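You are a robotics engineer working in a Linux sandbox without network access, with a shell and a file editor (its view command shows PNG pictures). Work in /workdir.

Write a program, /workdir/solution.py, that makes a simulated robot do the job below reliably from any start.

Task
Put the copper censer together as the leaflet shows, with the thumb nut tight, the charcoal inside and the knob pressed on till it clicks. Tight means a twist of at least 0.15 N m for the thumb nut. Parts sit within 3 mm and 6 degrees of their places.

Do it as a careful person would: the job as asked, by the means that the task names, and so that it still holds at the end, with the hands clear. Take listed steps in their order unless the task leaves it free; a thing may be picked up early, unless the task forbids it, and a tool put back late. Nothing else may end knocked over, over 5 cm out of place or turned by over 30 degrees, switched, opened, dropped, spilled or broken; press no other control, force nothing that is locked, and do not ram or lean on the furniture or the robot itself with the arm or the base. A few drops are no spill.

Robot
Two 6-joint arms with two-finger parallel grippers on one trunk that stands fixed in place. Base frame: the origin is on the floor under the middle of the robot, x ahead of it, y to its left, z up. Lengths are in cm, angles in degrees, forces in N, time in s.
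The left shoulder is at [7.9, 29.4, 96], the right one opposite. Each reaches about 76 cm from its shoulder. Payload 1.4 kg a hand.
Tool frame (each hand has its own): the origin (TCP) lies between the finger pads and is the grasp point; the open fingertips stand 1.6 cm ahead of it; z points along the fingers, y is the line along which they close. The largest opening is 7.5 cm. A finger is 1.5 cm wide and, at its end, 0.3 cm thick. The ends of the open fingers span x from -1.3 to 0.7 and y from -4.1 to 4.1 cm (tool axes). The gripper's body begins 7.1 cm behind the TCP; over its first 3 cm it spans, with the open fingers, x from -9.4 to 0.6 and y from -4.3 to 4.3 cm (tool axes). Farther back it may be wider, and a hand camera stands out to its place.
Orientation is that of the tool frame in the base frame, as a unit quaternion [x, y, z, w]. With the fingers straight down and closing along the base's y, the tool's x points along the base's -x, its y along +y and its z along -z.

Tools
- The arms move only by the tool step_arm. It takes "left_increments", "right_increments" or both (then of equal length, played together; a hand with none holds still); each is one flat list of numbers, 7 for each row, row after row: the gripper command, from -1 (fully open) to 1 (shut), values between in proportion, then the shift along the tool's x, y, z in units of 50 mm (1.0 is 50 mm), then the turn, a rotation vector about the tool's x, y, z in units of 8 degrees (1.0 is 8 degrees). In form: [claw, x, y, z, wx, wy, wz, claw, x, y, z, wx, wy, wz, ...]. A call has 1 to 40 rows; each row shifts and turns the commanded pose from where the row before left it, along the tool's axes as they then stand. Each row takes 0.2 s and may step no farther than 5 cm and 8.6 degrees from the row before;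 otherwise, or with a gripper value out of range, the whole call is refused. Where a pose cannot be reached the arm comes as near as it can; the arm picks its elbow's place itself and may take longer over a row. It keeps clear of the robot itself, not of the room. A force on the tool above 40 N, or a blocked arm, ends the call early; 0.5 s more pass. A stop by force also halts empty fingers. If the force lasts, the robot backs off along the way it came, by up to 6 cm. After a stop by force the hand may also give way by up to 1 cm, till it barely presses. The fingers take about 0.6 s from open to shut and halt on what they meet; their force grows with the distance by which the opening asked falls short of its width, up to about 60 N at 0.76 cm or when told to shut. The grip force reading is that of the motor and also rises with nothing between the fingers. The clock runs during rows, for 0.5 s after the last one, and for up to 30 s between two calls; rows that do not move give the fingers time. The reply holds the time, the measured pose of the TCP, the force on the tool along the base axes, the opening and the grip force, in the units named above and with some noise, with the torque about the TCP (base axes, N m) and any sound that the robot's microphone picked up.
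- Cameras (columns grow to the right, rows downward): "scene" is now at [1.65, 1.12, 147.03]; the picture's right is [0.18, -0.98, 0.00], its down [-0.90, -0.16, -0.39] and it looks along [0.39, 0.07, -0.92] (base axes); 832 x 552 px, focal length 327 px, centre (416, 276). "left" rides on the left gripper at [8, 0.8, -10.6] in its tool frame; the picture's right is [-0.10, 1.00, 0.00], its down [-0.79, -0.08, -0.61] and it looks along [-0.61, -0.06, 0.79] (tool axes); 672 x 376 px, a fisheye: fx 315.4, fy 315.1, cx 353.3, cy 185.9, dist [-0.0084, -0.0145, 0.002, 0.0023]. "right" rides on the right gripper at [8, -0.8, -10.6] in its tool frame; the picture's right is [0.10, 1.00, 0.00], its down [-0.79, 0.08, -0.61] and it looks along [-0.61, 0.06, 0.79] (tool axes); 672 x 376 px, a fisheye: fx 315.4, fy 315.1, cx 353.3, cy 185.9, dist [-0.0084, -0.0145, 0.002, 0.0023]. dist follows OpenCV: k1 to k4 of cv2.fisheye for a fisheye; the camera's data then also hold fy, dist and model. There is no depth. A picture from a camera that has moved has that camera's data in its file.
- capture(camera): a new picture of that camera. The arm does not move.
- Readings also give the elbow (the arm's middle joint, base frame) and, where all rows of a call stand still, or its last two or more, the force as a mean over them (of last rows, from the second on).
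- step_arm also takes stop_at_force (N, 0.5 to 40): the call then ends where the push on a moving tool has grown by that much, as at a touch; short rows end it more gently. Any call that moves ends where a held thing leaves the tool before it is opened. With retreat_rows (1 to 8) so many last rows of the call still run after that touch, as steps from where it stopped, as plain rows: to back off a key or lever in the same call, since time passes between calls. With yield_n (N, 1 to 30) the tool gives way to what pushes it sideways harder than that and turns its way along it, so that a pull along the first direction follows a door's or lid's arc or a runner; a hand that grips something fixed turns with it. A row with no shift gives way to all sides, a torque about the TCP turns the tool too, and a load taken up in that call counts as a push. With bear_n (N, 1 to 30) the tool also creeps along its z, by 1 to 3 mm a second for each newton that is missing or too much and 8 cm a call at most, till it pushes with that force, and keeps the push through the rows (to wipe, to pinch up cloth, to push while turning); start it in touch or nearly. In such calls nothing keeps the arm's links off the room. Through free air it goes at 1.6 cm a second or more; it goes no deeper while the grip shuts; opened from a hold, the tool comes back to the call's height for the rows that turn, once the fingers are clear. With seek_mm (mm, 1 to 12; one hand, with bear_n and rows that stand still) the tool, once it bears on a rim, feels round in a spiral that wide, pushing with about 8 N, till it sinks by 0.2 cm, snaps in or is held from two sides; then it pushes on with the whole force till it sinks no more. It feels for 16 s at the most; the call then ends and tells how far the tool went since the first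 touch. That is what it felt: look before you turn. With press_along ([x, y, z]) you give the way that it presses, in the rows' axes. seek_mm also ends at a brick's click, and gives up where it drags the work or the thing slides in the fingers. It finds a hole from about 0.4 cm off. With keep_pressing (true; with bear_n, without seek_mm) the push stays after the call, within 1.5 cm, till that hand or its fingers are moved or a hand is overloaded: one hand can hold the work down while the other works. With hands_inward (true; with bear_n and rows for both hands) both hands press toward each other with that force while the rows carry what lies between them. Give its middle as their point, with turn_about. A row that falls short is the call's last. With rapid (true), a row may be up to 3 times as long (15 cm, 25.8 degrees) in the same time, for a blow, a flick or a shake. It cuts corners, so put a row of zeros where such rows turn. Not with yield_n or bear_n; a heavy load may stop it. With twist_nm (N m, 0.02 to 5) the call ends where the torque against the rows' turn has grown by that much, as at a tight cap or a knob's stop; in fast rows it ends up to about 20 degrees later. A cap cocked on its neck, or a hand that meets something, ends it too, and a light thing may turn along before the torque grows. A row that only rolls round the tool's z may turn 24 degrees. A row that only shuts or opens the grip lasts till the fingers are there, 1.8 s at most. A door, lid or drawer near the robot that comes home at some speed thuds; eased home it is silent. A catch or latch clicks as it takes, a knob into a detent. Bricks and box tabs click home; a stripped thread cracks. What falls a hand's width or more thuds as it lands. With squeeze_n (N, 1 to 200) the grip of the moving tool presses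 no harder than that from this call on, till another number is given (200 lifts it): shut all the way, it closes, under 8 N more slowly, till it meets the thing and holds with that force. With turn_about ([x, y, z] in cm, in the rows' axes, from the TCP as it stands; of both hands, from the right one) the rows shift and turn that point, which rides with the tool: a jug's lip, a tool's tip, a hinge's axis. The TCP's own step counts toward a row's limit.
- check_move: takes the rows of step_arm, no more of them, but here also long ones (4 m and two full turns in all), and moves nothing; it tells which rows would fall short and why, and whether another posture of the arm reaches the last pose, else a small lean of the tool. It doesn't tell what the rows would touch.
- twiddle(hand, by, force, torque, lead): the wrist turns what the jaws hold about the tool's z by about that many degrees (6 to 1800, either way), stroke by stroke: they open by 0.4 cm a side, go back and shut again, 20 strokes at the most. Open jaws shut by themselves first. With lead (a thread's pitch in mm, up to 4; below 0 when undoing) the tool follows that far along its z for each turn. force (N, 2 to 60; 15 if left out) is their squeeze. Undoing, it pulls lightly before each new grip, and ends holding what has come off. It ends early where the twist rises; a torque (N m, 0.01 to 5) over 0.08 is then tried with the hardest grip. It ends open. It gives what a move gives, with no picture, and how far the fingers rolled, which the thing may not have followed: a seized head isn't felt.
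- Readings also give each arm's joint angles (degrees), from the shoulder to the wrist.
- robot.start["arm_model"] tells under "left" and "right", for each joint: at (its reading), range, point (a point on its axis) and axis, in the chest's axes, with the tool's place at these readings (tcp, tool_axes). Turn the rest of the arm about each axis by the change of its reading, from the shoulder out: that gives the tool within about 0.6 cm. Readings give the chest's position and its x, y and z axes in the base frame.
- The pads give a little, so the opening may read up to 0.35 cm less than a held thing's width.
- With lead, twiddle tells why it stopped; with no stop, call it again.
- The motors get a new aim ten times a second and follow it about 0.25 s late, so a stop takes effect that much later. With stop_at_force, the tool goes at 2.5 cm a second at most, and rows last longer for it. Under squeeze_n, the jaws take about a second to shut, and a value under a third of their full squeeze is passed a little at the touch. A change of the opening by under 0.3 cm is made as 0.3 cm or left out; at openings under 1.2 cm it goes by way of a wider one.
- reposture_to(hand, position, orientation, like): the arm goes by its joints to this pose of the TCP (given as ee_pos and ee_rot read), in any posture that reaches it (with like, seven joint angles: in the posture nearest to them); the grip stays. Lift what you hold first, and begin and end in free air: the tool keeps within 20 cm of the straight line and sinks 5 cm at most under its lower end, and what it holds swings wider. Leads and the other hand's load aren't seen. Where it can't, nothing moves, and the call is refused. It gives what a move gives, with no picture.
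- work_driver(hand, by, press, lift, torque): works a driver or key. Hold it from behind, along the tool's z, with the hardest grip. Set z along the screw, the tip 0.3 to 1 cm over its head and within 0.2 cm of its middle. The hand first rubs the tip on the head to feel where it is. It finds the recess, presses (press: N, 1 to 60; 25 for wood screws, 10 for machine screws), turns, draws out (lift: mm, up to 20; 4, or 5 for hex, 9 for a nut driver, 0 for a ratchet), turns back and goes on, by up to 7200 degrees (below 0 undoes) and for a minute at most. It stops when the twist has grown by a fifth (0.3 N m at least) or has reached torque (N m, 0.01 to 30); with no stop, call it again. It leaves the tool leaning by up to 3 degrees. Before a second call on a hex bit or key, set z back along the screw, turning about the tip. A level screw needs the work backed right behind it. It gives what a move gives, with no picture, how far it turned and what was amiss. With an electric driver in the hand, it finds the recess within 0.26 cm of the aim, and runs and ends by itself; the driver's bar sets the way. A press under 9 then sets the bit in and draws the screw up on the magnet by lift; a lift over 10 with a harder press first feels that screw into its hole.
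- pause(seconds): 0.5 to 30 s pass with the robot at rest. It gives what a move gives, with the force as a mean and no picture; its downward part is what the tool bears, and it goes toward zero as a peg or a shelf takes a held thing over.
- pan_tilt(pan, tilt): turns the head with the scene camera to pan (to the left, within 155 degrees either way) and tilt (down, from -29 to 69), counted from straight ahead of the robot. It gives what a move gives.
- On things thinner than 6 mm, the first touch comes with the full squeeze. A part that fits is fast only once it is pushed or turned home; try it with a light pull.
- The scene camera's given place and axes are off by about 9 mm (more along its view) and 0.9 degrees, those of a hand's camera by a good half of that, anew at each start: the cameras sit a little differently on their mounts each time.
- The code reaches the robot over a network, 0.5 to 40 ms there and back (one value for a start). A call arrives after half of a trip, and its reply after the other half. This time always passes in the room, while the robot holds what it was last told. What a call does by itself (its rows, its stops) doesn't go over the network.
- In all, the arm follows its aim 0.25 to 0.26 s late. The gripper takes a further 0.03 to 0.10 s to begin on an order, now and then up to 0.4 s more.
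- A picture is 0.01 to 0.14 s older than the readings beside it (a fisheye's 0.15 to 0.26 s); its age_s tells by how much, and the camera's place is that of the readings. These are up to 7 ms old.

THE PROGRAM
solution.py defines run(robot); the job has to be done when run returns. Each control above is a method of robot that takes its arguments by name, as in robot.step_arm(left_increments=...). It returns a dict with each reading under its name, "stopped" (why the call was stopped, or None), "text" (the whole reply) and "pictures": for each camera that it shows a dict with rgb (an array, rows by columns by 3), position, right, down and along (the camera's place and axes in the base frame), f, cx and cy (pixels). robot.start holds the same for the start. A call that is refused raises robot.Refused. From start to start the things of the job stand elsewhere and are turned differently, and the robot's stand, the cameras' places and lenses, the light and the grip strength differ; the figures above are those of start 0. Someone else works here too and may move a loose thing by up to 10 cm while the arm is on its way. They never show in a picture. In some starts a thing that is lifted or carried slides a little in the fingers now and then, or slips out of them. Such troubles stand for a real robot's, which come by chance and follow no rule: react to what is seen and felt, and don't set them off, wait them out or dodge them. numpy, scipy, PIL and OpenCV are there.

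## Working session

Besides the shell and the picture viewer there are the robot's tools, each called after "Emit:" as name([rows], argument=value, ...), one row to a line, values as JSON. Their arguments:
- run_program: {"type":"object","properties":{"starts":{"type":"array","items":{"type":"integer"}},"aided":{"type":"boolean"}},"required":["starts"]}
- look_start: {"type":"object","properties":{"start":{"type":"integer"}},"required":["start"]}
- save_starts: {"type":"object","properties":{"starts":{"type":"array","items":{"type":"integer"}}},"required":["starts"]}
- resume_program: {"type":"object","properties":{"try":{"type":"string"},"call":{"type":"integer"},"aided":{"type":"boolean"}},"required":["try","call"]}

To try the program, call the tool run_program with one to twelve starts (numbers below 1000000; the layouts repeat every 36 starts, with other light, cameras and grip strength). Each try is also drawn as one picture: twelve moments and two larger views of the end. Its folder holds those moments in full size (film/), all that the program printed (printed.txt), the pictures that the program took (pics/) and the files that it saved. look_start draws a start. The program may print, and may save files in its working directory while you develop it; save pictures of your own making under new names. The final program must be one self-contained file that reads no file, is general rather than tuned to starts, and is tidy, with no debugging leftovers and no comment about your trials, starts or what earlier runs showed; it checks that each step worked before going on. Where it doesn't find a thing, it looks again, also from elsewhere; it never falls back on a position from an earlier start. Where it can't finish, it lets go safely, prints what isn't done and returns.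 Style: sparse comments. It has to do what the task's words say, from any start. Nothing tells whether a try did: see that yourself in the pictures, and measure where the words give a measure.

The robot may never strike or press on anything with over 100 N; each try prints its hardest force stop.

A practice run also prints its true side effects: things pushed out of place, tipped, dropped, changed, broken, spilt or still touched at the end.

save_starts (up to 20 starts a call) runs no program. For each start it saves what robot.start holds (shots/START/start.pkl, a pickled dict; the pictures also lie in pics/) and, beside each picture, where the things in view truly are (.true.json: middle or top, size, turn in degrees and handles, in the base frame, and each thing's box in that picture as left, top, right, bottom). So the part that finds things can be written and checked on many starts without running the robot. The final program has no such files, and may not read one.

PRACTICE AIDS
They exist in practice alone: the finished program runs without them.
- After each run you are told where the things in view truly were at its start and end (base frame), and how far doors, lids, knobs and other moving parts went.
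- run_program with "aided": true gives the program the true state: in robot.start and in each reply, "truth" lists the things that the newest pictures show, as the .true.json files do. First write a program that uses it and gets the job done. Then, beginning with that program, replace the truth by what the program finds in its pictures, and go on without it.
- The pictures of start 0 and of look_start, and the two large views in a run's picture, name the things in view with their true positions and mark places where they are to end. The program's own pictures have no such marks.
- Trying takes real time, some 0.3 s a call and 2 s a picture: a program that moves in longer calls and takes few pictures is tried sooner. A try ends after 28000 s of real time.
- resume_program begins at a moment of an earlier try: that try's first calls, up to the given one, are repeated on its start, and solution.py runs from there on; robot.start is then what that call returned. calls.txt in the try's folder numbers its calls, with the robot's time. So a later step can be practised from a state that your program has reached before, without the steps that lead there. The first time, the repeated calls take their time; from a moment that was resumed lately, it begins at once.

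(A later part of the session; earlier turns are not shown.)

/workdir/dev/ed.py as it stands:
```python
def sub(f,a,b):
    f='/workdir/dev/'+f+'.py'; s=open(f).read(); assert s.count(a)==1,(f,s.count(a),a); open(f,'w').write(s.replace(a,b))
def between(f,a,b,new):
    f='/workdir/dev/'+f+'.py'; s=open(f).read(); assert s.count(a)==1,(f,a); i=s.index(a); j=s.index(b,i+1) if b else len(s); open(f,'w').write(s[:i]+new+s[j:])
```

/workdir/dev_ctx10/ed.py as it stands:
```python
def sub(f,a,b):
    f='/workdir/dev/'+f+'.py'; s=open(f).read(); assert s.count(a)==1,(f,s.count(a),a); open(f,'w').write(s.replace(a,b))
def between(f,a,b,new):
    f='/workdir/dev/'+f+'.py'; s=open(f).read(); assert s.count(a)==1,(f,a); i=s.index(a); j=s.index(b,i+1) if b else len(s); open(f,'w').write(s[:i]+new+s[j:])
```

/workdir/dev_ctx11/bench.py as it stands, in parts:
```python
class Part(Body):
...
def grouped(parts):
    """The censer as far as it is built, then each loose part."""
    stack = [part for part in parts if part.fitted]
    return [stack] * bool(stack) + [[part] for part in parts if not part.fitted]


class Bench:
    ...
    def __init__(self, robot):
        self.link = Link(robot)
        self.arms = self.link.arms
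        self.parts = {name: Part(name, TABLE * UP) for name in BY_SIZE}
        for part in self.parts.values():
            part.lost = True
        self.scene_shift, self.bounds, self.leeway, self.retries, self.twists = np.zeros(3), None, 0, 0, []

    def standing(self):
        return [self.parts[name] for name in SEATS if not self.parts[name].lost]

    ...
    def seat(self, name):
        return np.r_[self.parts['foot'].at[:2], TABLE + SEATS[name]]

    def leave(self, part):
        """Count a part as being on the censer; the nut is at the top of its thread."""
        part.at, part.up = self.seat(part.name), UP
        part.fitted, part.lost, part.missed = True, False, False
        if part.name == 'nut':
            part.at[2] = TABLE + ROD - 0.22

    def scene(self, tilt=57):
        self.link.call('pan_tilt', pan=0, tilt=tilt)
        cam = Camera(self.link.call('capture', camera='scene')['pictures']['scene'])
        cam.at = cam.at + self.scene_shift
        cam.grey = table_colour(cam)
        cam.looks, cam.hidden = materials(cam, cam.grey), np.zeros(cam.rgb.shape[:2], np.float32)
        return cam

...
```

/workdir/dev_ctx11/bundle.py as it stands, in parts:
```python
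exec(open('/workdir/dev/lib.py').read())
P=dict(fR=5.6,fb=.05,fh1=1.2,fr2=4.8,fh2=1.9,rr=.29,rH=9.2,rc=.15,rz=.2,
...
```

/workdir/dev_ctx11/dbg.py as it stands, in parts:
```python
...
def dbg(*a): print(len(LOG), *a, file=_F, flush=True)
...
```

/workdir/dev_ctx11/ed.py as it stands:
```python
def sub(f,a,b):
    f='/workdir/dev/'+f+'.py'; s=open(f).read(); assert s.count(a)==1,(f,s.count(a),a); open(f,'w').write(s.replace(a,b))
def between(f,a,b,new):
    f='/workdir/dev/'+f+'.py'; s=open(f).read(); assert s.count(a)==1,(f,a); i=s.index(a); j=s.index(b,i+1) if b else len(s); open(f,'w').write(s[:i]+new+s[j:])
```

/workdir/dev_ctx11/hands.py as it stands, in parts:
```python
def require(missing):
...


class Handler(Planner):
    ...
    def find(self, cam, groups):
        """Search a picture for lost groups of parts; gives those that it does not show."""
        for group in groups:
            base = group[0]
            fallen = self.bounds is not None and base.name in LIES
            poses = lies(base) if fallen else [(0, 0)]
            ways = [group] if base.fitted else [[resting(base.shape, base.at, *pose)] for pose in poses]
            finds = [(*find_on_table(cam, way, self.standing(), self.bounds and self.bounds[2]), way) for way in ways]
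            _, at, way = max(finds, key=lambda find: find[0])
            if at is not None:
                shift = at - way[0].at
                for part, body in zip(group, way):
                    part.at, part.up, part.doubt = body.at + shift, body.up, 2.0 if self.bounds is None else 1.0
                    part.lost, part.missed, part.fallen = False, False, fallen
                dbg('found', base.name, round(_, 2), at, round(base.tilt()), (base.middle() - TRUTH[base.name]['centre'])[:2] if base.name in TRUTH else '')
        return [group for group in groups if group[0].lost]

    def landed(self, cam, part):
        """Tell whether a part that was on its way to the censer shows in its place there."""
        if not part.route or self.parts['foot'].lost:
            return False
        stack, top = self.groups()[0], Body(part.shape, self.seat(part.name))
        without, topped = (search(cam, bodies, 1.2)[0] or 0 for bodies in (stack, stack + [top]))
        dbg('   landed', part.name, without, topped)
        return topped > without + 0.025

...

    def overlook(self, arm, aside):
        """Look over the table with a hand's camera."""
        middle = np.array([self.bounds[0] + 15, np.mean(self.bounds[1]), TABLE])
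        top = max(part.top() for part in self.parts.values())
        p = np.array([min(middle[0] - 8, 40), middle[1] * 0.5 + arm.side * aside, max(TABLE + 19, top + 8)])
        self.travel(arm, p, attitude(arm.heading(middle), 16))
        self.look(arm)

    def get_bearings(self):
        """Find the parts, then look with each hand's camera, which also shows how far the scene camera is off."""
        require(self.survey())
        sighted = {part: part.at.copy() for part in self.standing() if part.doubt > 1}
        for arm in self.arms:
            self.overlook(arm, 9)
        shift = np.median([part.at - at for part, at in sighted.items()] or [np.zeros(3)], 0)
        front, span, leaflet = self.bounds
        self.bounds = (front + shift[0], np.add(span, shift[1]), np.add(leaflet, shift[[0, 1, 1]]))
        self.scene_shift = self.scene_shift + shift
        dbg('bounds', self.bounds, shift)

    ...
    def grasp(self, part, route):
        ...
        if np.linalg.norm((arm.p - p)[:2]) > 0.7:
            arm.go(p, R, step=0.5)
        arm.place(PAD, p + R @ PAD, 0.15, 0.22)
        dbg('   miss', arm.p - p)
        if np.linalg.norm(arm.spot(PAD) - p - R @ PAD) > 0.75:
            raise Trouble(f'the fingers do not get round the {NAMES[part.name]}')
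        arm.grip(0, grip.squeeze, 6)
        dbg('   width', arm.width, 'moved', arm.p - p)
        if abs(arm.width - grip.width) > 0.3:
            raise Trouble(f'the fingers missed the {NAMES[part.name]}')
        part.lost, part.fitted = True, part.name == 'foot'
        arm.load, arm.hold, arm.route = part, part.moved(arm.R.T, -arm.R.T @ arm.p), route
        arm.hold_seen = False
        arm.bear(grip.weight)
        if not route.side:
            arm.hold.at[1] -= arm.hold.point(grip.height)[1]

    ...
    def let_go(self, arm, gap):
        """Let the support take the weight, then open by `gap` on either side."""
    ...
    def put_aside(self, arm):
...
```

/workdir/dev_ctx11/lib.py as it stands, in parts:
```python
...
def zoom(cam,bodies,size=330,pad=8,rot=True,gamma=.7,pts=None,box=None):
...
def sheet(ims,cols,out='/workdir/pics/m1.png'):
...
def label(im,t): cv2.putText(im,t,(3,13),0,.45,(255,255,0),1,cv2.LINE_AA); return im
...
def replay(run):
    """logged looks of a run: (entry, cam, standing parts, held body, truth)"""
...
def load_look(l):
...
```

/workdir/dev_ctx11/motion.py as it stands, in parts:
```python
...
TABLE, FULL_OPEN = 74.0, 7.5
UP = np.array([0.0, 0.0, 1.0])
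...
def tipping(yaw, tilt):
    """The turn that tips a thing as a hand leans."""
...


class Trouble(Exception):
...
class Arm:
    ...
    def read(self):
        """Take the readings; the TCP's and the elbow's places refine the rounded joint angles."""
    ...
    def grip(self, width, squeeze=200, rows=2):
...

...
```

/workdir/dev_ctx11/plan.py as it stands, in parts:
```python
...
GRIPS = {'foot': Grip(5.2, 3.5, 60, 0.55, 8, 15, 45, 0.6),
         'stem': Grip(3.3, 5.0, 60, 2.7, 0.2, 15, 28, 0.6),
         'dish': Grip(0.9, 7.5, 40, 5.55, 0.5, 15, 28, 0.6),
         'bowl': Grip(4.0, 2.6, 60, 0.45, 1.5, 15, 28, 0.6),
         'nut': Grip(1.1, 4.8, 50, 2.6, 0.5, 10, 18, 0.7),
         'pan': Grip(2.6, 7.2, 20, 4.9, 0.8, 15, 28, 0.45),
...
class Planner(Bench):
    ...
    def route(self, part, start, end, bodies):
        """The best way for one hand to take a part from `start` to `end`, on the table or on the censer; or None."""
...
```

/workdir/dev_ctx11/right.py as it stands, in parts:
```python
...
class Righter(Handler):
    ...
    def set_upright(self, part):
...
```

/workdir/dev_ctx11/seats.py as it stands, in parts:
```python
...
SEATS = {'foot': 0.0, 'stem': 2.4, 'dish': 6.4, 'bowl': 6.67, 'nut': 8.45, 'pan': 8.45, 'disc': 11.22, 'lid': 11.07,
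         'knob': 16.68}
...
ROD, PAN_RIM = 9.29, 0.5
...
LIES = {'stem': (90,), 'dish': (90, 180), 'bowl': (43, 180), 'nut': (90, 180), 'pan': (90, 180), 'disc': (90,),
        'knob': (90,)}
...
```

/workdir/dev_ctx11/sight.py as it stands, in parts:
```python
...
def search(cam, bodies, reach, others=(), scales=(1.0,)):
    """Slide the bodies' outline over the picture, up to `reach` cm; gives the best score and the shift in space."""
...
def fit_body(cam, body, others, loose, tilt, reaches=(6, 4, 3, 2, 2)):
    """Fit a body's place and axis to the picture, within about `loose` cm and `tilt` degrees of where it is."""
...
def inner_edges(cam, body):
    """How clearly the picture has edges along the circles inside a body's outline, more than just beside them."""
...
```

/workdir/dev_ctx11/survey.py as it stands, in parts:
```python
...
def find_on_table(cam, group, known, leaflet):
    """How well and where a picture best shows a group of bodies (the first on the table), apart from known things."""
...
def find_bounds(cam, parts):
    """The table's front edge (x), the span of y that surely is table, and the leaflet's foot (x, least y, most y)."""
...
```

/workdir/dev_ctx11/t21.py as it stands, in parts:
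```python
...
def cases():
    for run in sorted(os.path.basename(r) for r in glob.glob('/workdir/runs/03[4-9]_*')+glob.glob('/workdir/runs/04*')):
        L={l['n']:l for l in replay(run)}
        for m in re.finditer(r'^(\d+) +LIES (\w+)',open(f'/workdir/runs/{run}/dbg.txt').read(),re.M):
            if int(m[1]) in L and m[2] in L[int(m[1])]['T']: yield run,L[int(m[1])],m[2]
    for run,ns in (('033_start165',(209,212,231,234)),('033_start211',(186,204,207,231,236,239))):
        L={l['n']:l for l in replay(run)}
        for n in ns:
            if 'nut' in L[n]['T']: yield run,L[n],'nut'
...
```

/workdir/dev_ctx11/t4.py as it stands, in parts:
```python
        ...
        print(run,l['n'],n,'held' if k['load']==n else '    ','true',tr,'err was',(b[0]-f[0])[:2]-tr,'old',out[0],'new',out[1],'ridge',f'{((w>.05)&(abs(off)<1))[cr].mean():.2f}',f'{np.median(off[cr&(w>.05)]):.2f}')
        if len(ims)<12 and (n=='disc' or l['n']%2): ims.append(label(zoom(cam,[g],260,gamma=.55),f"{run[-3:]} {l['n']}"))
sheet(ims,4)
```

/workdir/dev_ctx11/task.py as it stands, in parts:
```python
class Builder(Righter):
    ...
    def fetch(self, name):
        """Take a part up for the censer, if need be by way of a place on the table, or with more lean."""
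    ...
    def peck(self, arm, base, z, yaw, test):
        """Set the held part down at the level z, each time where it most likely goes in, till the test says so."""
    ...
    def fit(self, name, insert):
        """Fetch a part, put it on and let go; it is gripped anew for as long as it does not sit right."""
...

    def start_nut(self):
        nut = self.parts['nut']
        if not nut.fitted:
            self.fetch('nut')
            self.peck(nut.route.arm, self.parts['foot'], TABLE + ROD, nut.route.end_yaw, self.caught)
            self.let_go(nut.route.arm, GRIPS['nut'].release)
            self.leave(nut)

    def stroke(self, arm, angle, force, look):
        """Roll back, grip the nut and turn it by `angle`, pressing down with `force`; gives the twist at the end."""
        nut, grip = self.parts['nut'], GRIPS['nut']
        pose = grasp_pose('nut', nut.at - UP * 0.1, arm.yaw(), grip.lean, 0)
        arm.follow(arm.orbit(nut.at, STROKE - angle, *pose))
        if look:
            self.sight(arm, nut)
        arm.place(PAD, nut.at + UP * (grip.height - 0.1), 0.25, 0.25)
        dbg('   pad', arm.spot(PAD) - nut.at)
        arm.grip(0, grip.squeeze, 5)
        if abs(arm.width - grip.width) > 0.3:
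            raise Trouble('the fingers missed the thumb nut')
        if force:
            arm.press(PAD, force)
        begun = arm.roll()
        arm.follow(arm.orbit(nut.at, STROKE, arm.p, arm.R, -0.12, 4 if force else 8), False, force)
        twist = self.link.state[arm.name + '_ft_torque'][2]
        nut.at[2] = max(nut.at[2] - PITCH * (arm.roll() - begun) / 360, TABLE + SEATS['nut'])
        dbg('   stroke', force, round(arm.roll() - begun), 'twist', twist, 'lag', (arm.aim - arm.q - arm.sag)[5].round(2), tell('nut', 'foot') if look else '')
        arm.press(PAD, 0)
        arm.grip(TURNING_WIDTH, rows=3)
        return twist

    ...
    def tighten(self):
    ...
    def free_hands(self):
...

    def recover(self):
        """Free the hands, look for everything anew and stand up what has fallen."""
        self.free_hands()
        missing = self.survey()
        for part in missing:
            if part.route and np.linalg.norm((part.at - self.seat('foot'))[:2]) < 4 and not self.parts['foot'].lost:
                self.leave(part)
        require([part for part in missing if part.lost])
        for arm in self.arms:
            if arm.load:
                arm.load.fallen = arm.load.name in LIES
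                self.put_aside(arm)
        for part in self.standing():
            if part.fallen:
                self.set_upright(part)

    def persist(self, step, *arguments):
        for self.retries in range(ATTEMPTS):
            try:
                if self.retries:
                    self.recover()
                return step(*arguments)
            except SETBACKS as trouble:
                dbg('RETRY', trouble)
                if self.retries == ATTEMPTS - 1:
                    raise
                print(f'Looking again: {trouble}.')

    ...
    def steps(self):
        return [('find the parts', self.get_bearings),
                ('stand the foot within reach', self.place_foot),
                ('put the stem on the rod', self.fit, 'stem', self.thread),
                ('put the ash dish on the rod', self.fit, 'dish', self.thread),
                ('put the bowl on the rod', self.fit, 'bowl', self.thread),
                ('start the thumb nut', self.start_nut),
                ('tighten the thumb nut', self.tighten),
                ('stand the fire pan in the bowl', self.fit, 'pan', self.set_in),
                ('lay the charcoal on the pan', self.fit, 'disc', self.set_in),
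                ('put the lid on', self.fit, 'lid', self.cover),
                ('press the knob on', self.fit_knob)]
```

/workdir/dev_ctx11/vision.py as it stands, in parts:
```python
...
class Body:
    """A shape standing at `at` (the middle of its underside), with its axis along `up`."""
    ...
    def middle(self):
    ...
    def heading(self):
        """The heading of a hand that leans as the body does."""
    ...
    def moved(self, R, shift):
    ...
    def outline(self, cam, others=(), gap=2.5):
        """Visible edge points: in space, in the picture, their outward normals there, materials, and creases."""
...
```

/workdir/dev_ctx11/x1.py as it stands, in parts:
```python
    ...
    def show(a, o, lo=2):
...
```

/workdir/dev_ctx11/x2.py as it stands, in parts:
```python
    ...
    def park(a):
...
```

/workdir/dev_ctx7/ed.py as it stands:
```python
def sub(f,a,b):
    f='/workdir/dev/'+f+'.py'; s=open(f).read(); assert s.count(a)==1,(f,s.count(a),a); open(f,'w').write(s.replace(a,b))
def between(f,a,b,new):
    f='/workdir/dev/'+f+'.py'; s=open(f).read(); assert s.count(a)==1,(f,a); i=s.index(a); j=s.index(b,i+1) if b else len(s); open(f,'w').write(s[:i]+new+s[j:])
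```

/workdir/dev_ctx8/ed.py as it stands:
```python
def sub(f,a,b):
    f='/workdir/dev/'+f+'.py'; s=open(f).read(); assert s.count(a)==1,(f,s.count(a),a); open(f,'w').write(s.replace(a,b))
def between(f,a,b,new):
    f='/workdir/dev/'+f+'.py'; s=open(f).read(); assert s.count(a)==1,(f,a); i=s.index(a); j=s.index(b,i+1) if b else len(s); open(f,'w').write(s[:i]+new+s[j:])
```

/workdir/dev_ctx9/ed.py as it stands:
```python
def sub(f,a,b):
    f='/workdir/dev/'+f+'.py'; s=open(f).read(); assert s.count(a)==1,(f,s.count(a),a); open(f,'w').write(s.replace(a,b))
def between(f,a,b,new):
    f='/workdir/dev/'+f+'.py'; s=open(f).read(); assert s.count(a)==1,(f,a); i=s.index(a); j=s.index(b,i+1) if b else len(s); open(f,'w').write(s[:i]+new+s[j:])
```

View /workdir/pics/m1.png

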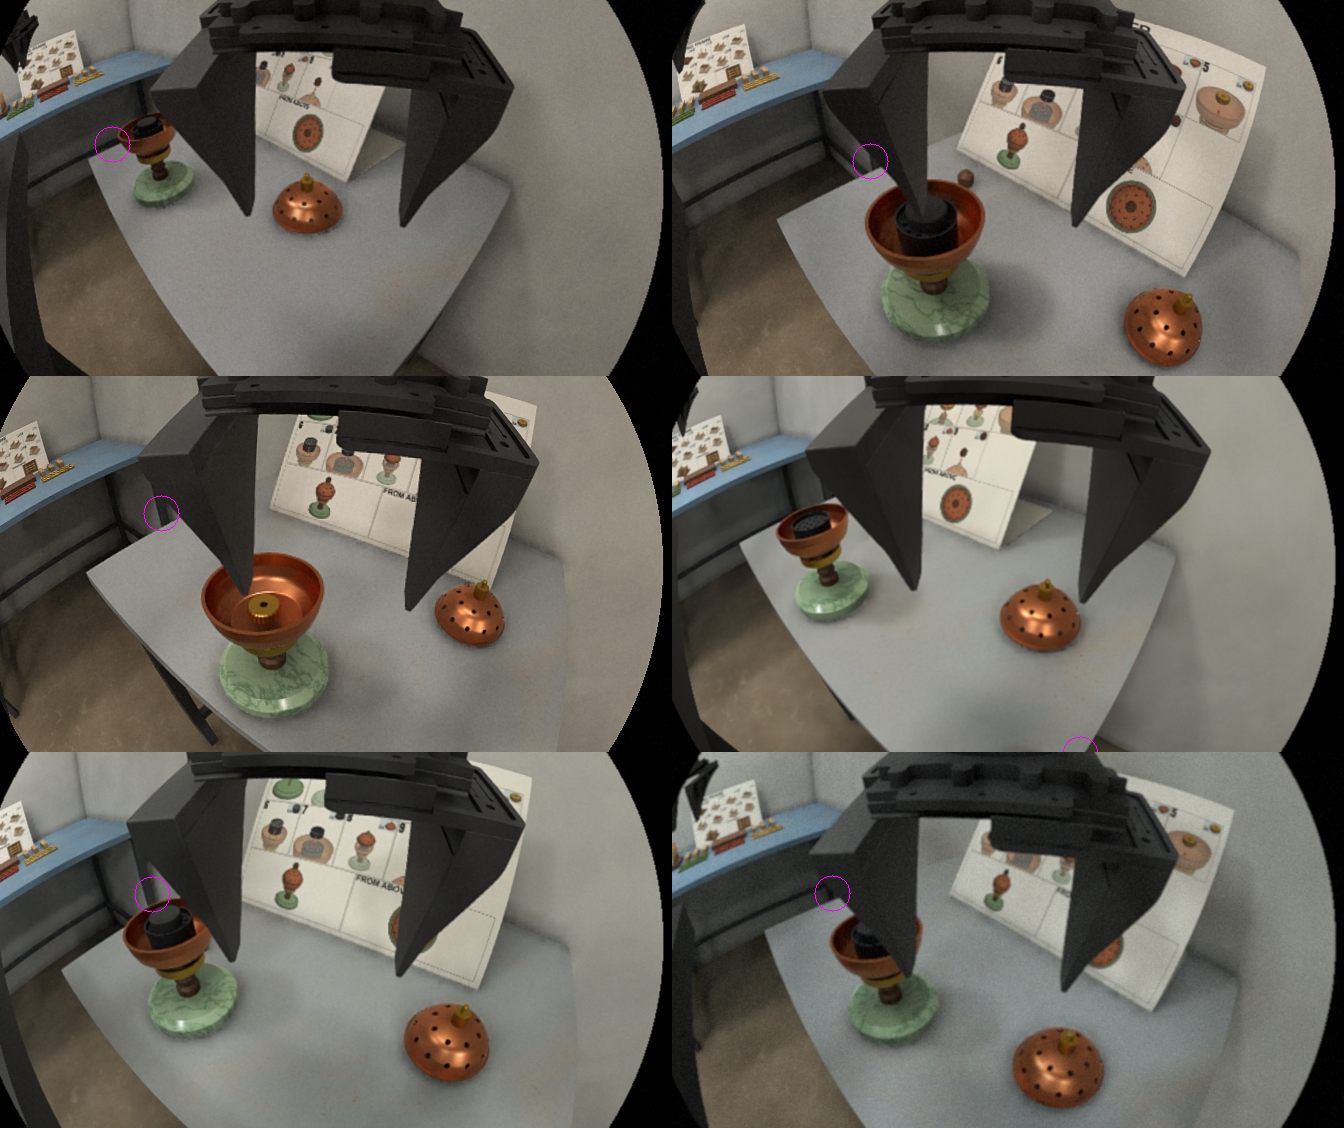

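```bash
cd /workdir; python3 - <<'E'
exec(open('dev/ed.py').read())
sub('bench',"""        part.fitted, part.lost, part.missed = True, False, False
""","""        part.fitted, part.lost, part.missed, part.fallen = True, False, False, False
""")
sub('bench',"""        self.scene_shift, self.bounds, self.leeway, self.retries, self.twists = np.zeros(3), None, 0, 0, []
""","""        self.scene_shift, self.bounds, self.leeway, self.retries = np.zeros(3), None, 0, 0
        self.refuted, self.twists = [], []
""")
sub('hands',"""            finds = [(*find_on_table(cam, way, self.standing(), self.bounds and self.bounds[2]), way) for way in ways]
""","""            known = self.standing() + [body for body in self.refuted if body.shape is base.shape]
            finds = [(*find_on_table(cam, way, known, self.bounds and self.bounds[2]), way) for way in ways]
""")
between('hands','''    def landed(self, cam, part):''','''    def overlook(self''','''    def is_due(self, part):
        """Tell whether a lost part was on its way to the censer."""
        return part.lost and bool(part.route) and not self.parts['foot'].lost

    def landed(self, cam, part):
        """Tell whether a picture shows a part in its place on the censer."""
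        stack, top = self.groups()[0], Body(part.shape, self.seat(part.name))
        without, topped = (search(cam, bodies, 1.2)[0] or 0 for bodies in (stack, stack + [top]))
        dbg('   landed', part.name, without, topped)
        return topped > without + 0.025

    def survey(self):
        """Park both arms and find the parts in the scene picture; gives the groups that it does not show."""
        for arm in self.arms:
            self.park(arm)
        cam = self.scene()
        for group in self.groups():
            base, score = group[0], search(cam, group, 1.2, [part for part in self.standing() if part not in group])[0]
            dbg('   still', base.name, score)
            if base.missed and base.fallen:
                self.refuted.append(Body(base.shape, base.at, base.up))
            for part in group:
                part.lost = base.missed or (score is not None and score < 0.4)
        lost = [part for part in self.parts.values() if part.lost and all(arm.load is not part for arm in self.arms)]
        for part in lost:
            if self.is_due(part) and self.landed(cam, part):
                self.leave(part)
        groups = self.find(cam, grouped([part for part in lost if part.lost]))
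        if groups:
            groups = self.find(self.scene(50), groups)
        if self.bounds is None and self.standing():
            self.bounds = find_bounds(cam, self.standing())
        return groups

    def seek(self, groups):
        """Look for lost groups with the hands' cameras; gives the parts that are not to be found."""
        for aside in (14, 30, 0) if self.bounds else ():
            for arm in self.arms:
                if groups and not arm.load:
                    self.overlook(arm, aside)
                    groups = self.find(arm.view, groups)
        if groups:
            self.refuted = []
        return [group[0] for group in groups]

''')
sub('hands',"require(self.survey())","require(self.seek(self.survey()))")
between('task','''    def recover(self):''','''    def persist(''','''    def recover(self):
        """Free the hands, look for everything anew and stand up what has fallen.

        A part that was lost on its way to the censer, and that the table does not show, is looked for there."""
        self.free_hands()
        groups = self.survey()
        missing = self.seek([group for group in groups if not (self.is_due(group[0]) and self.retries % 2)])
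        for group in groups:
            if self.is_due(group[0]):
                self.leave(group[0])
        for arm in self.arms:
            if arm.load:
                arm.load.fallen = arm.load.name in LIES
                self.put_aside(arm)
        for part in self.standing():
            if part.fallen:
                self.set_upright(part)
        require([part for part in missing if part.lost])

''')
between('task','''    def start_nut(self):''','''    def stroke(''','''    def fit_nut(self):
        nut = self.parts['nut']
        if not nut.fitted:
            self.fetch('nut')
            self.peck(nut.route.arm, self.parts['foot'], TABLE + ROD, nut.route.end_yaw, self.caught)
            self.let_go(nut.route.arm, GRIPS['nut'].release)
            self.leave(nut)
        self.tighten()

''')
sub('task',"""        if abs(arm.width - grip.width) > 0.3:
            raise Trouble('the fingers missed the thumb nut')
""","""        if arm.width < 1.0:
            nut.fitted, nut.lost = False, True
        if abs(arm.width - grip.width) > 0.3:
            raise Trouble('the fingers missed the thumb nut')
""")
sub('task',"""                ('start the thumb nut', self.start_nut),
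                ('tighten the thumb nut', self.tighten),
""","""                ('screw the thumb nut on tight', self.fit_nut),
""")
E
grep -n "fitted" dev/*.py | grep -v "^dev/[tx][0-9]" | grep -v ck_ | cut -c1-160 | head -50; cat final.py; cat build.sh
```

```text
dev/bench.py:4:    def __init__(self, name, at, fitted=False, spare=0.0):
dev/bench.py:6:        self.name, self.fitted, self.spare = name, fitted or name == 'foot', spare
dev/bench.py:13:    stack = [part for part in parts if part.fitted]
dev/bench.py:14:    return [stack] * bool(stack) + [[part] for part in parts if not part.fitted]
dev/bench.py:44:        part.fitted, part.lost, part.missed, part.fallen = True, False, False, False
dev/bench.py:96:                elif score is not None and score < 0.2 and not group[0].fitted:
dev/bench.py:139:                    clash = not part.fitted and any(within(bodies[part], bodies[other]) for other in self.others(part))
dev/hands.py:17:            ways = [group] if base.fitted else [[resting(base.shape, base.at, *pose)] for pose in poses]
dev/hands.py:156:        if not part.fitted:
dev/hands.py:197:        part.lost, part.fitted = True, part.name == 'foot'
dev/plan.py:124:                                                   [body for body in bodies if not (on_censer and body.fitted)], rise)
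dev/plan.py:136:        needs = [radius + body.shape.radius + body.spare * (not body.fitted) for body in bodies]
dev/plan.py:192:            route = not other.fitted and self.next_move(part, site, rest)
dev/plan.py:203:        stack = [Part(name, site + UP * SEATS[name], fitted=True, spare=1.2) for name in earlier]
dev/plan.py:210:        loose = [part for part in self.standing() if not part.fitted]
dev/plantest.py:36:            B.fetch(n); p.fitted=True; p.at=B.seat(n)
dev/sight.py:139:        fitted = body.moved(turn(x[3:]), middle + x[:3] - turn(x[3:]) @ middle)
dev/sight.py:141:            X, G, offset, weight, share = evidence(cam, fitted, others, reach)
dev/sight.py:144:    return fitted, share
dev/task.py:149:            part.fitted, part.lost = False, True
dev/task.py:165:        if not part.fitted:
dev/task.py:243:        if knob.fitted and self.clicked():
dev/task.py:262:        if not nut.fitted:
dev/task.py:280:            nut.fitted, nut.lost = False, True
import re, ast
order = 'head motion vision shapes seats sight fingers survey bench plan hands right task main'.split()
import os
s = ''.join(open(f'/workdir/dev/{n}.py').read() for n in order if os.path.exists(f'/workdir/dev/{n}.py'))
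s = ''.join(l for l in s.splitlines(True) if not re.match(r'\s*(dbg|dbg_look|checkpoint|savelog)\(', l))
ast.parse(s); assert not re.search(r'dbg|TRUTH|tell\(|checkpoint', s)
open('/workdir/solution.py', 'w').write(s); print(len(s.splitlines()), 'lines; longest', max(map(len, s.splitlines())))
#!/bin/bash
cd /workdir/dev
cat head.py motion.py vision.py shapes.py seats.py sight.py fingers.py survey.py bench.py plan.py hands.py right.py task.py dbg.py $@ > ../solution.py
python3 -c "import ast;ast.parse(open('/workdir/solution.py').read())"
```

```bash
cd /workdir; python3 - <<'E'
exec(open('dev/ed.py').read())
sub('bench',"self.refuted, self.twists = [], []","self.refuted, self.presumed, self.twists = [], [], []")
sub('hands','''    def landed(self, cam, part):''','''    def presume(self, part):
        """Count a lost part as being on the censer, till the next trouble."""
        self.leave(part)
        self.presumed.append(part)

    def landed(self, cam, part):''')
sub('hands',"""self.landed(cam, part):
                self.leave(part)""","""self.landed(cam, part):
                self.presume(part)""")
sub('task',"""        self.free_hands()
        groups = self.survey()
""","""        self.free_hands()
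        for part in self.presumed:
            part.fitted, part.lost = False, part.lost or part.fitted
        groups = self.survey()
""")
sub('task',"""                self.leave(group[0])
""","""                self.presume(group[0])
""")
sub('task',"""    def persist(self, step, *arguments):
""","""    def persist(self, step, *arguments):
        self.presumed = []
""")
E
grep -nE "DROP|RETRY|landed|found|still foot|TODO" runs/046_start308/dbg.txt | sed -n 10,40p | cut -c1-150; grep -nE "DROP|RETRY|landed" runs/046_start301/dbg.txt | head -20 | cut -c1-150; ls runs/046_start308/look* | tail -22 | xargs -n1 basename | tr '\n' ' '
```

```text
11:4 found knob 0.98 [42.58 19.89 74.  ] 0 [1.38 1.19]
439:166 RETRY the bowl slipped out of the fingers
442:173    still foot 0.9789199829101562
448:173    landed bowl 0.9789199829101562 0.4117647111415863
449:173 found bowl 1.0 [ 39.13 -12.59  75.13] 43 [ 0.27 -0.35]
450:173 found disc 1.0 [ 46.27 -16.5   74.  ] 0 [1.47 0.1 ]
594:246 RETRY the bowl is not where it was
597:253    still foot 0.9610580801963806
604:253    landed bowl 0.9610580801963806 0.4117647111415863
605:253 found bowl 1.0 [48.42 29.04 74.  ] 0 [ 0.82 -0.16]
645:277 RETRY the bowl slipped out of the fingers
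648:284    still foot 0.5291886329650879
654:284    landed bowl 0.5291886329650879 0.678155243396759
664:287 RETRY the foot is not where it was
667:294    still foot 0.670657217502594
673:294 found foot 0.71 [41.14  3.83 74.  ] 0 [1.04 0.93]
686:298 RETRY the foot is not where it was
689:305    still foot 0.6745932102203369
695:305 found foot 0.68 [41.14  3.83 74.  ] 0 [1.04 0.93]
707:308 RETRY the foot is not where it was
710:315    still foot 0.6858006715774536
716:315 found foot 0.71 [41.14  3.83 74.  ] 0 [1.04 0.93]
728:318 RETRY the foot is not where it was
731:325    still foot 0.679868221282959
737:325 found foot 0.7 [41.14  3.83 74.  ] 0 [1.04 0.93]
749:328 RETRY the foot is not where it was
752:335    still foot 0.6813845038414001
758:335 found foot 0.69 [40.6   3.81 74.  ] 0 [0.5  0.91]
770:338 RETRY the foot is not where it was
773:345    still foot 0.6939056515693665
779:345 found foot 0.71 [41.14  3.83 74.  ] 0 [1.04 0.93]
202:61 DROP stem TRUE stem off [0. 0.] z 8.52 tilt 1 rel 248 base yaw -176
203:64 DROPPED stem TRUE stem off [0.1 0. ] z 0.02 tilt 0 rel 246 base yaw -176
204:64 RETRY the stem slipped out (test)
215:71    landed stem 0.7382145524024963 0.874902606010437
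318:105 DROP dish TRUE dish off [ 0.2 -0.4] z 4.31 tilt 1 rel 69 base yaw -176
319:108 DROPPED dish TRUE dish off [  4.2 -30.1] z -6.39 tilt 0 rel 353 base yaw -176
320:108 RETRY the dish slipped out (test)
330:115    landed dish 0.8770834803581238 0.6047279834747314
523:201 DROP bowl TRUE bowl off [-0.1  0.3] z 3.85 tilt 1 rel 226 base yaw -176
524:204 DROPPED bowl TRUE bowl off [-0.6  0.5] z 1.85 tilt 20 rel 209 base yaw -176
525:204 RETRY the bowl slipped out (test)
534:211    landed bowl 0.5573301911354065 0.7236146330833435
555:217 RETRY the foot is not where it was
635:247 DROP nut TRUE nut off [-0.2  0.1] z 2.76 tilt 1 rel 223 base yaw -176
636:250 DROPPED nut TRUE nut off [0. 0.] z 0.66 tilt 0 rel 222 base yaw -176
637:250 RETRY the nut slipped out (test)
645:257    landed nut 0.9859657883644104 0.981648862361908
884:442 DROP pan TRUE pan off [ 0.  -0.1] z 1.61 tilt 1 rel 101 base yaw 48
885:445 DROPPED pan TRUE pan off [0. 0.] z 0.01 tilt 0 rel 101 base yaw 48
886:445 RETRY the pan slipped out (test)
look207.jpg look210.jpg look213.jpg look217.jpg look221.jpg look224.jpg look231.jpg look238.jpg look242.jpg look246.jpg look256.jpg look259.jpg look262.jpg look265.jpg look276.jpg look287.jpg look298.jpg look308.jpg look318.jpg look328.jpg look338.jpg look348.jpg 
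```

```bash
cd /workdir; python3 - <<'E'
exec(open('/workdir/dev/lib.py').read())
ims=[]
for run,ns in (('046_start308',(287,298)),('046_start301',(204,217)),('046_start305',None),('046_start306',None),('046_start302',None),('046_start303',None)):
    R=replay(run)
    if ns is None:
        d=[l for l in open(f'/workdir/runs/{run}/dbg.txt') if 'DROPPED' in l][-1]; print(run,d.strip()); ns=(int(d.split()[0]),)
    for n in ns:
        L=[l for l in R if l['n']<=n and l['args']['camera']!='scene'][-1]
        im=np.array(Image.open(L['file']).convert('RGB'))[::-1,::-1].copy()
        ims.append(label(im,f'{run} {L["n"]}'))
sheet(ims,2)
E
```

```text
046_start305 202 DROPPED nut TRUE nut off [-1.4 -0.5] z 0.66 tilt 83 rel 104 base yaw 6
046_start306 249 DROPPED nut TRUE nut off [0.5 1.6] z 0.16 tilt 177 rel 189 base yaw -1
046_start302 123 DROPPED dish TRUE dish off [2.4 0.1] z -1.79 tilt 69 rel 335 base yaw -110
046_start303 227 DROPPED dish TRUE dish off [6.7 0. ] z -5.09 tilt 152 rel 164 base yaw -99
```

View /workdir/pics/m1.png

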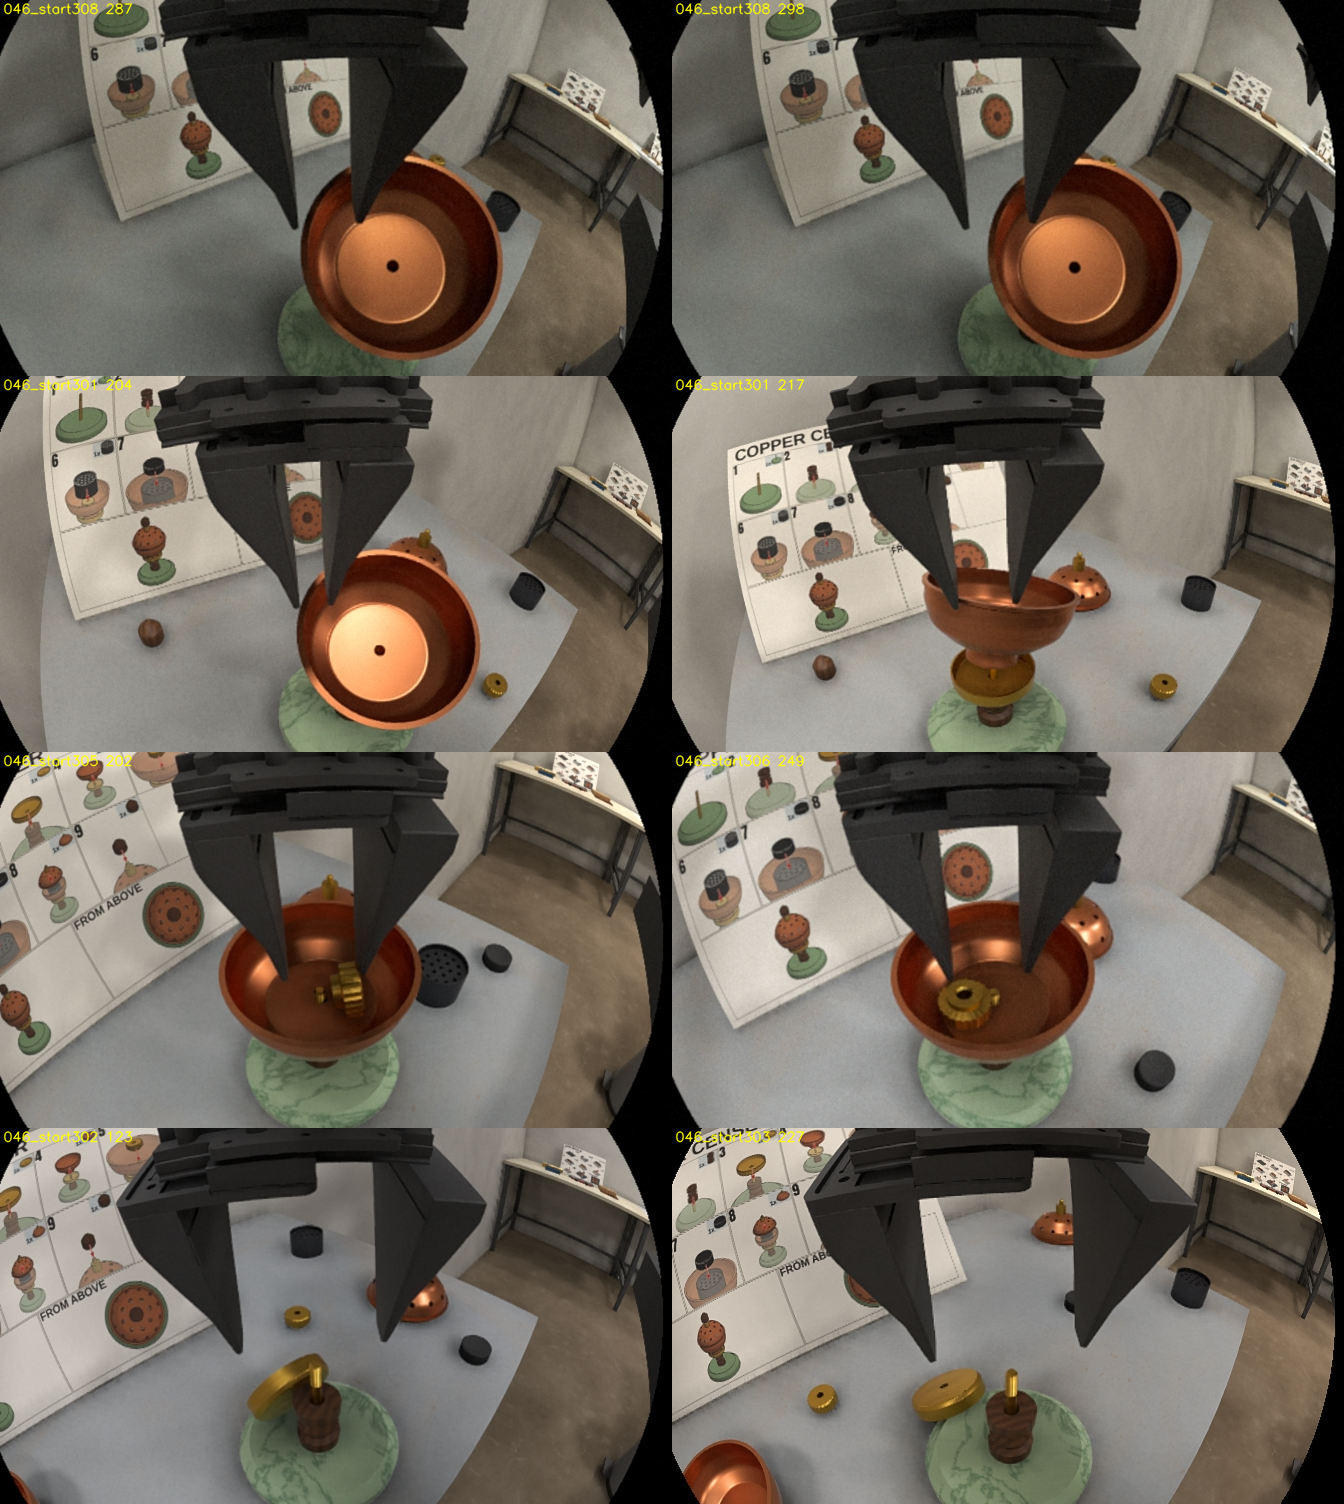

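```bash
cd /workdir; awk '$1>=227' runs/046_start303/dbg.txt | grep -E "RETRY|found|LIES|PICK|TROUBLE|landed" | head -14 | cut -c1-170; awk '$1>=123' runs/046_start302/dbg.txt | grep -E "RETRY|found|LIES|PICK|TROUBLE|landed|SITS" | head -14 | cut -c1-170; python3 - <<'E'
exec(open('/workdir/dev/lib.py').read())
R=replay('046_start305')
L=[l for l in R if l['n']<=202][-1]; print(L['T']['nut']); print([ (l['n'],l['args']['camera'],'look' in l) for l in R if l['n']>195][:12])
E
cat dev/fingers.py; grep -n "def load_look" -A14 dev/lib.py
```

```text
227 RETRY the dish slipped out (test)
234    landed dish 0.7870151996612549 0.6355649828910828
234 found dish 0.87 [48.37  3.87 76.8 ] 90 [-0.52 -0.33]
237    LIES dish 0.76:90/159 0.75:90/161 0.68:90/-19 0.66:90/-20 0.34:0/-180 152
237 PICK dish (90, 0, 345, np.float64(62.618009515171785), array([36.68, 31.41, 74.  ]), -90) left
240 RETRY the ash dish is not where it was
247    landed dish 0.8097458481788635 0.6229135394096375
247 found dish 0.88 [48.37  3.87 76.8 ] 90 [-0.52 -0.33]
250    LIES dish 0.59:90/145 0.58:90/-36 0.31:90/-12 0.28:90/129 0.26:90/-86 152
250 PICK dish (94, 0, 345, np.float64(62.618009515171785), array([36.68, 31.41, 74.  ]), -90) left
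253 RETRY the ash dish is not where it was
260    landed dish 0.7970892190933228 0.6258625984191895
260 found dish 0.89 [48.37  3.87 76.8 ] 90 [-0.52 -0.33]
263    LIES dish 0.65:90/143 0.57:90/-37 0.39:90/138 0.31:90/-17 0.31:90/97 152
123 RETRY the dish slipped out (test)
130    landed dish 0.7394565343856812 0.741668701171875
159    SITS dish None TRUE dish off [2.4 0.1] z -1.79 tilt 69 rel 335 base yaw -110
162    SITS dish None TRUE dish off [2.4 0.1] z -1.79 tilt 69 rel 335 base yaw -110
162 RETRY the ash dish is not on the censer
169    landed dish 0.7323114275932312 0.7425133585929871
198    SITS dish None TRUE dish off [2.4 0.1] z -1.79 tilt 69 rel 335 base yaw -110
201    SITS dish None TRUE dish off [2.4 0.1] z -1.79 tilt 69 rel 335 base yaw -110
201 RETRY the ash dish is not on the censer
208    landed dish 0.7339159846305847 0.7376359105110168
221 found dish 0.55 [53.3  -6.49 76.8 ] 90 [10.9 -8.8]
225    LIES dish 0.34:90/117 0.34:90/-64 0.30:90/-131 0.30:90/49 0.26:90/-121 69
225 RETRY the ash dish is not where it was
232    landed dish 0.7382890582084656 0.7391747832298279
{'name': 'thumb nut', 'centre': [40.4, -3.0, 83.8], 'size': [2.7, 2.7, 1.4], 'yaw': 110.0, 'tilt': 83, 'foot_top_z': [82.1, 85.6]}
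[(196, 'left', True), (199, 'left', True), (202, 'left', False), (209, 'scene', False), (211, 'scene', False), (214, 'left', True), (218, 'right', True), (222, 'left', True), (226, 'right', True), (230, 'left', True), (234, 'right', True), (237, 'right', True)]


FINGER = np.array([[0.86, 0.18, 1.3], [0.86, 0.62, -1.3], [0.86, 2.35, -5.6],
                   [-0.14, 0.0, 1.25], [-2.64, 0.0, -1.3], [-7.04, 0.1, -5.6]])


def finger_corners(side, width):
    """The outer edge on the camera's side, then the inner edge on the far side; from the tip up, in tool axes."""
    return (FINGER + [0, width / 2, 0]) * [1, side, 1]


def find_mount(cam, p, R, width):
    """How far the camera sits from its stated place (tool axes), from the fingers' outline; with the contrast found."""
    points, normals = [], []
    for side in (1, -1):
        v = finger_corners(side, width) @ R.T + p
        middle = cam.project(v[[1, 4]]).mean(0)
        for a, b in ((v[0], v[1]), (v[1], (v[1] + v[2]) / 2), (v[3] * 0.7 + v[4] * 0.3, v[4])):
            line = a + np.linspace(0.05, 0.95, 10)[:, None] * (b - a)
            across = unit(cam.project(b) - cam.project(a))[::-1] * [1, -1]
            points.append(line)
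            normals.append(np.tile(across * np.sign(across @ (cam.project(line[5]) - middle)), (10, 1)))
    points, normals = np.vstack(points), np.vstack(normals)
    grey = cv2.GaussianBlur(cam.rgb.mean(2), (0, 0), 0.6)
    best, score = np.zeros(3), 0.0
    for step, n, band in ((0.15, 10, 3.0), (0.05, 7, 1.5), (0.02, 5, 1.0)):
        k = np.arange(-n, n + 1) * step
        shifts = best + np.stack(np.meshgrid(k, k, k), -1).reshape(-1, 3)
        uv = cam.project(points - (shifts @ R.T)[:, None])
        inner, outer = sample(grey, uv - band * normals), sample(grey, uv + band * normals)
        contrast = ((outer - inner) / (outer + inner + 10)).mean(1)
        best, score = shifts[contrast.argmax()], max(score, contrast.max())
    return best, score


def finger_mask(cam, p, R, width):
    mask = np.zeros(cam.rgb.shape[:2], np.uint8)
    u = np.linspace(0, 1, 8)[:, None]
    for side in (1, -1):
        v = finger_corners(side, width)
        v = np.vstack([v, v[:3] * [1, 0, 1] + [0, side * width / 2, 0]]).reshape(3, 3, 3)
        for a, b in zip(u[:-1], u[1:]):
            for k, stretch in ((0, 1.0), (1, 1.3)):
                piece = np.vstack([v[:, k] + stretch * t * (v[:, k + 1] - v[:, k]) for t in (a, b)])
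                cv2.fillConvexPoly(mask, cv2.convexHull(np.int32(cam.project(piece @ R.T + p).round())), 1)
    y = np.linspace(-1, 1, 15) * (width / 2 + 3)
    body = np.r_[np.c_[0.7 + 0 * y, y, -6.2 + 0 * y], np.c_[0.7 + 0 * y, -y, -14 + 0 * y]]
    cv2.fillPoly(mask, [np.int32(cam.project(body @ R.T + p))], 1)
    return cv2.dilate(mask, cv2.getStructuringElement(cv2.MORPH_ELLIPSE, (7, 7))).astype(np.float32)
81:def load_look(l):
82-    k=l['look']; cam=prep(l['file'],k['grey']); cam.at,cam.R=k['at'],k['R']
83-    cam.hidden=finger_mask(cam,k['p'],k['Rt'],k['w'])
84-    P={}
85-    for n,(at,up) in k['bodies'].items(): P[n]=Part(n,at); P[n].up=up
86-    return cam,P,(Body(SHAPES[k['load']],*k['held']) if k['load'] else None)
```

```bash
cd /workdir; cat > dev/t51.py <<'E'
import time
exec(open('/workdir/dev/lib.py').read())
exec(open('/workdir/dev/loose.py').read())
def cases():
    for run,name,lo,hi in (('046_start308','bowl',280,310),('046_start301','bowl',212,218),('046_start305','nut',230,260),('046_start306','nut',270,310),('046_start302','dish',155,165),('046_start303','dish',235,265)):
        k=0
        for l in replay(run):
            if lo<=l['n']<=hi and 'look' in l and name in l['T']:
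                t=l['T'][name]
                if np.linalg.norm(l['look']['at']-t['centre'])<24 and k<3:
                    k+=1; yield run,name,l
ims=[]
for run,name,l in cases():
    cam,P,_=load_look(l); t=l['T'][name]
    foot=P['foot']; off=foot.at[:2]-np.array(l['T']['foot']['centre'][:2])
    part=Part(name,np.r_[foot.at[:2],TABLE+SEATS[name]])
    if run.endswith('303'): part=P['dish']
    others=[p for n,p in P.items() if n!=name]
    t0=time.time(); fits=fit_any_way(cam,part,others)
    print(run,name,l['n'],'true tilt',t['tilt'],'%.1fs'%(time.time()-t0),' | '.join(f"{s:.2f}:{b.tilt():.0f}/{b.heading():.0f} {(b.middle()-t['centre']-np.r_[off,0]).round(1)}" for s,b in fits[:4]))
    if fits: ims.append(label(zoom(cam,[fits[0][1]],size=260,pad=25),f"{run[-3:]} {l['n']}"))
sheet(ims,5)
E
cat > dev/loose.py <<'E'
def fit_any_way(cam, part, others):
    """Fit a part that may lie at any tilt on or against the censer; gives scores and bodies, the best first."""
    starts, fits = [], []
    for yaw, tilt in [(0, 0), (0, 180)] + [(yaw, tilt) for tilt in range(30, 151, 30) for yaw in range(0, 360, 30)]:
        up = tipping(yaw, tilt) @ UP
        body = Body(part.shape, part.middle() - up * part.shape.height / 2, up)
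        score, shift = search(cam, [body], 4.5, (), (0.85, 0.93, 1.0, 1.08, 1.17))
        starts.append((score or 0, body.moved(np.eye(3), shift)))
    for _, body in sorted(starts, key=lambda start: -start[0])[:16]:
        seen, share = fit_body(cam, body, others, 1.5, 20, (12, 10, 8, 6, 4, 3, 2, 2))
        shown = len(seen.outline(cam, others)[0]) / max(len(seen.outline(cam)[0]), 1)
        fits.append((share * min(shown + 0.3, 1) * (1 + 0.3 * inner_edges(cam, seen)), seen))
    return sorted(fits, key=lambda fit: -fit[0])
E
python3 dev/t51.py
```

```text
046_start308 bowl 287 true tilt 26 8.6s 1.56:27/-56 [-0.1 -0.1  0.1] | 1.56:27/-56 [-0.1 -0.1  0.1] | 1.54:27/-57 [-0.1 -0.1  0.1] | 0.65:67/-82 [-0.3 -0.6  0.7]
046_start308 bowl 298 true tilt 26 8.8s 1.61:27/-57 [-0.5 -1.   0.2] | 1.61:27/-57 [-0.5 -1.   0.2] | 1.61:27/-57 [-0.5 -1.   0.2] | 0.73:70/-86 [-0.7 -1.6  0.8]
046_start308 bowl 308 true tilt 26 9.2s 1.50:27/-57 [-0.5 -1.   0.2] | 1.50:27/-57 [-0.5 -1.   0.2] | 1.50:27/-57 [-0.5 -1.   0.2] | 0.76:71/-88 [-0.7 -1.6  0.9]
046_start301 bowl 214 true tilt 20 8.3s 1.62:20/-40 [ 0.2 -0.2  0.1] | 1.62:20/-41 [ 0.2 -0.2  0.1] | 1.61:20/-40 [ 0.2 -0.2  0.1] | 1.61:20/-40 [ 0.2 -0.2  0.1]
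046_start301 bowl 217 true tilt 18 6.3s 0.48:84/177 [-1.8 -0.7  2.7] | 0.44:57/146 [-0.8  0.2  1. ] | 0.41:34/125 [-0.6  0.5  1. ] | 0.34:63/-65 [ 0.4 -1.3  2.6]
046_start305 nut 234 true tilt 90 8.6s 0.00:86/39 [ 1.  -0.  -1.3] | 0.00:150/60 [ 1.1  0.  -1.1] | 0.00:150/90 [ 1.   0.1 -1.2] | 0.00:90/-150 [ 1.  -0.1 -1.3]
046_start305 nut 237 true tilt 90 12.3s 0.00:150/30 [ 0.2 -0.  -0.1] | 0.00:150/60 [ 0.1  0.1 -0.1] | 0.00:92/39 [ 0.6  0.6 -1.4] | 0.00:180/-0 [ 0.6  0.6 -1.2]
046_start305 nut 241 true tilt 93 7.9s 0.44:92/73 [ 0.2 -0.1  0.2] | 0.18:73/-178 [ 0.3 -0.4  0.4] | 0.00:120/60 [-2.4  0.7 -2.4] | 0.00:60/-120 [-2.5  0.6 -2.3]
046_start306 nut 289 true tilt 177 12.4s 1.03:9/-168 [-0.  -0.1 -0.6] | 0.92:8/-175 [-0.5  0.1  0.2] | 0.83:7/-176 [-0.5  0.   0.1] | 0.70:69/-20 [ 0.2 -0.2 -0.6]
046_start306 nut 293 true tilt 180 8.7s 1.12:179/42 [ 0.   0.1 -0.2] | 0.92:85/101 [-0.5 -0.8  0.6] | 0.84:94/-113 [ 0.   0.1 -0.6] | 0.83:170/116 [-0.2 -0.3  0.3]
046_start306 nut 305 true tilt 179 10.5s 0.80:10/-117 [-0.6  0.   0.6] | 0.75:11/-111 [-0.5  0.   0.6] | 0.66:14/-106 [-0.6  0.   0.8] | 0.65:10/-103 [-0.5 -0.   0.5]
046_start302 dish 159 true tilt 69 7.1s 0.84:112/-5 [-0.   0.1  0.5] | 0.83:68/175 [0.  0.  0.4] | 0.82:68/175 [0.  0.  0.4] | 0.79:113/-4 [0.  0.1 0.5]
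046_start302 dish 162 true tilt 69 5.7s 0.96:68/177 [-0.1  0.2  0.3] | 0.95:68/176 [-0.1  0.2  0.2] | 0.93:68/176 [-0.   0.2  0.2] | 0.84:30/-136 [-0.   0.3  0.6]
046_start303 dish 237 true tilt 152 7.0s 1.16:151/1 [-0.1  0.2  0. ] | 1.15:151/1 [-0.1  0.2  0. ] | 1.14:151/1 [-0.1  0.2  0. ] | 0.83:29/-179 [-0.2  0.2  0.2]
046_start303 dish 240 true tilt 152 4.6s 1.03:151/1 [-0.1  0.1 -0. ] | 1.03:151/1 [-0.1  0.2 -0. ] | 1.03:151/1 [-0.1  0.2  0. ] | 1.03:151/1 [-0.1  0.2 -0. ]
046_start303 dish 250 true tilt 152 5.9s 0.96:152/0 [-0.   0.1 -0. ] | 0.94:152/0 [-0.   0.1 -0.1] | 0.94:151/-0 [-0.1  0.2  0.1] | 0.94:151/-0 [-0.1  0.2  0.1]
```

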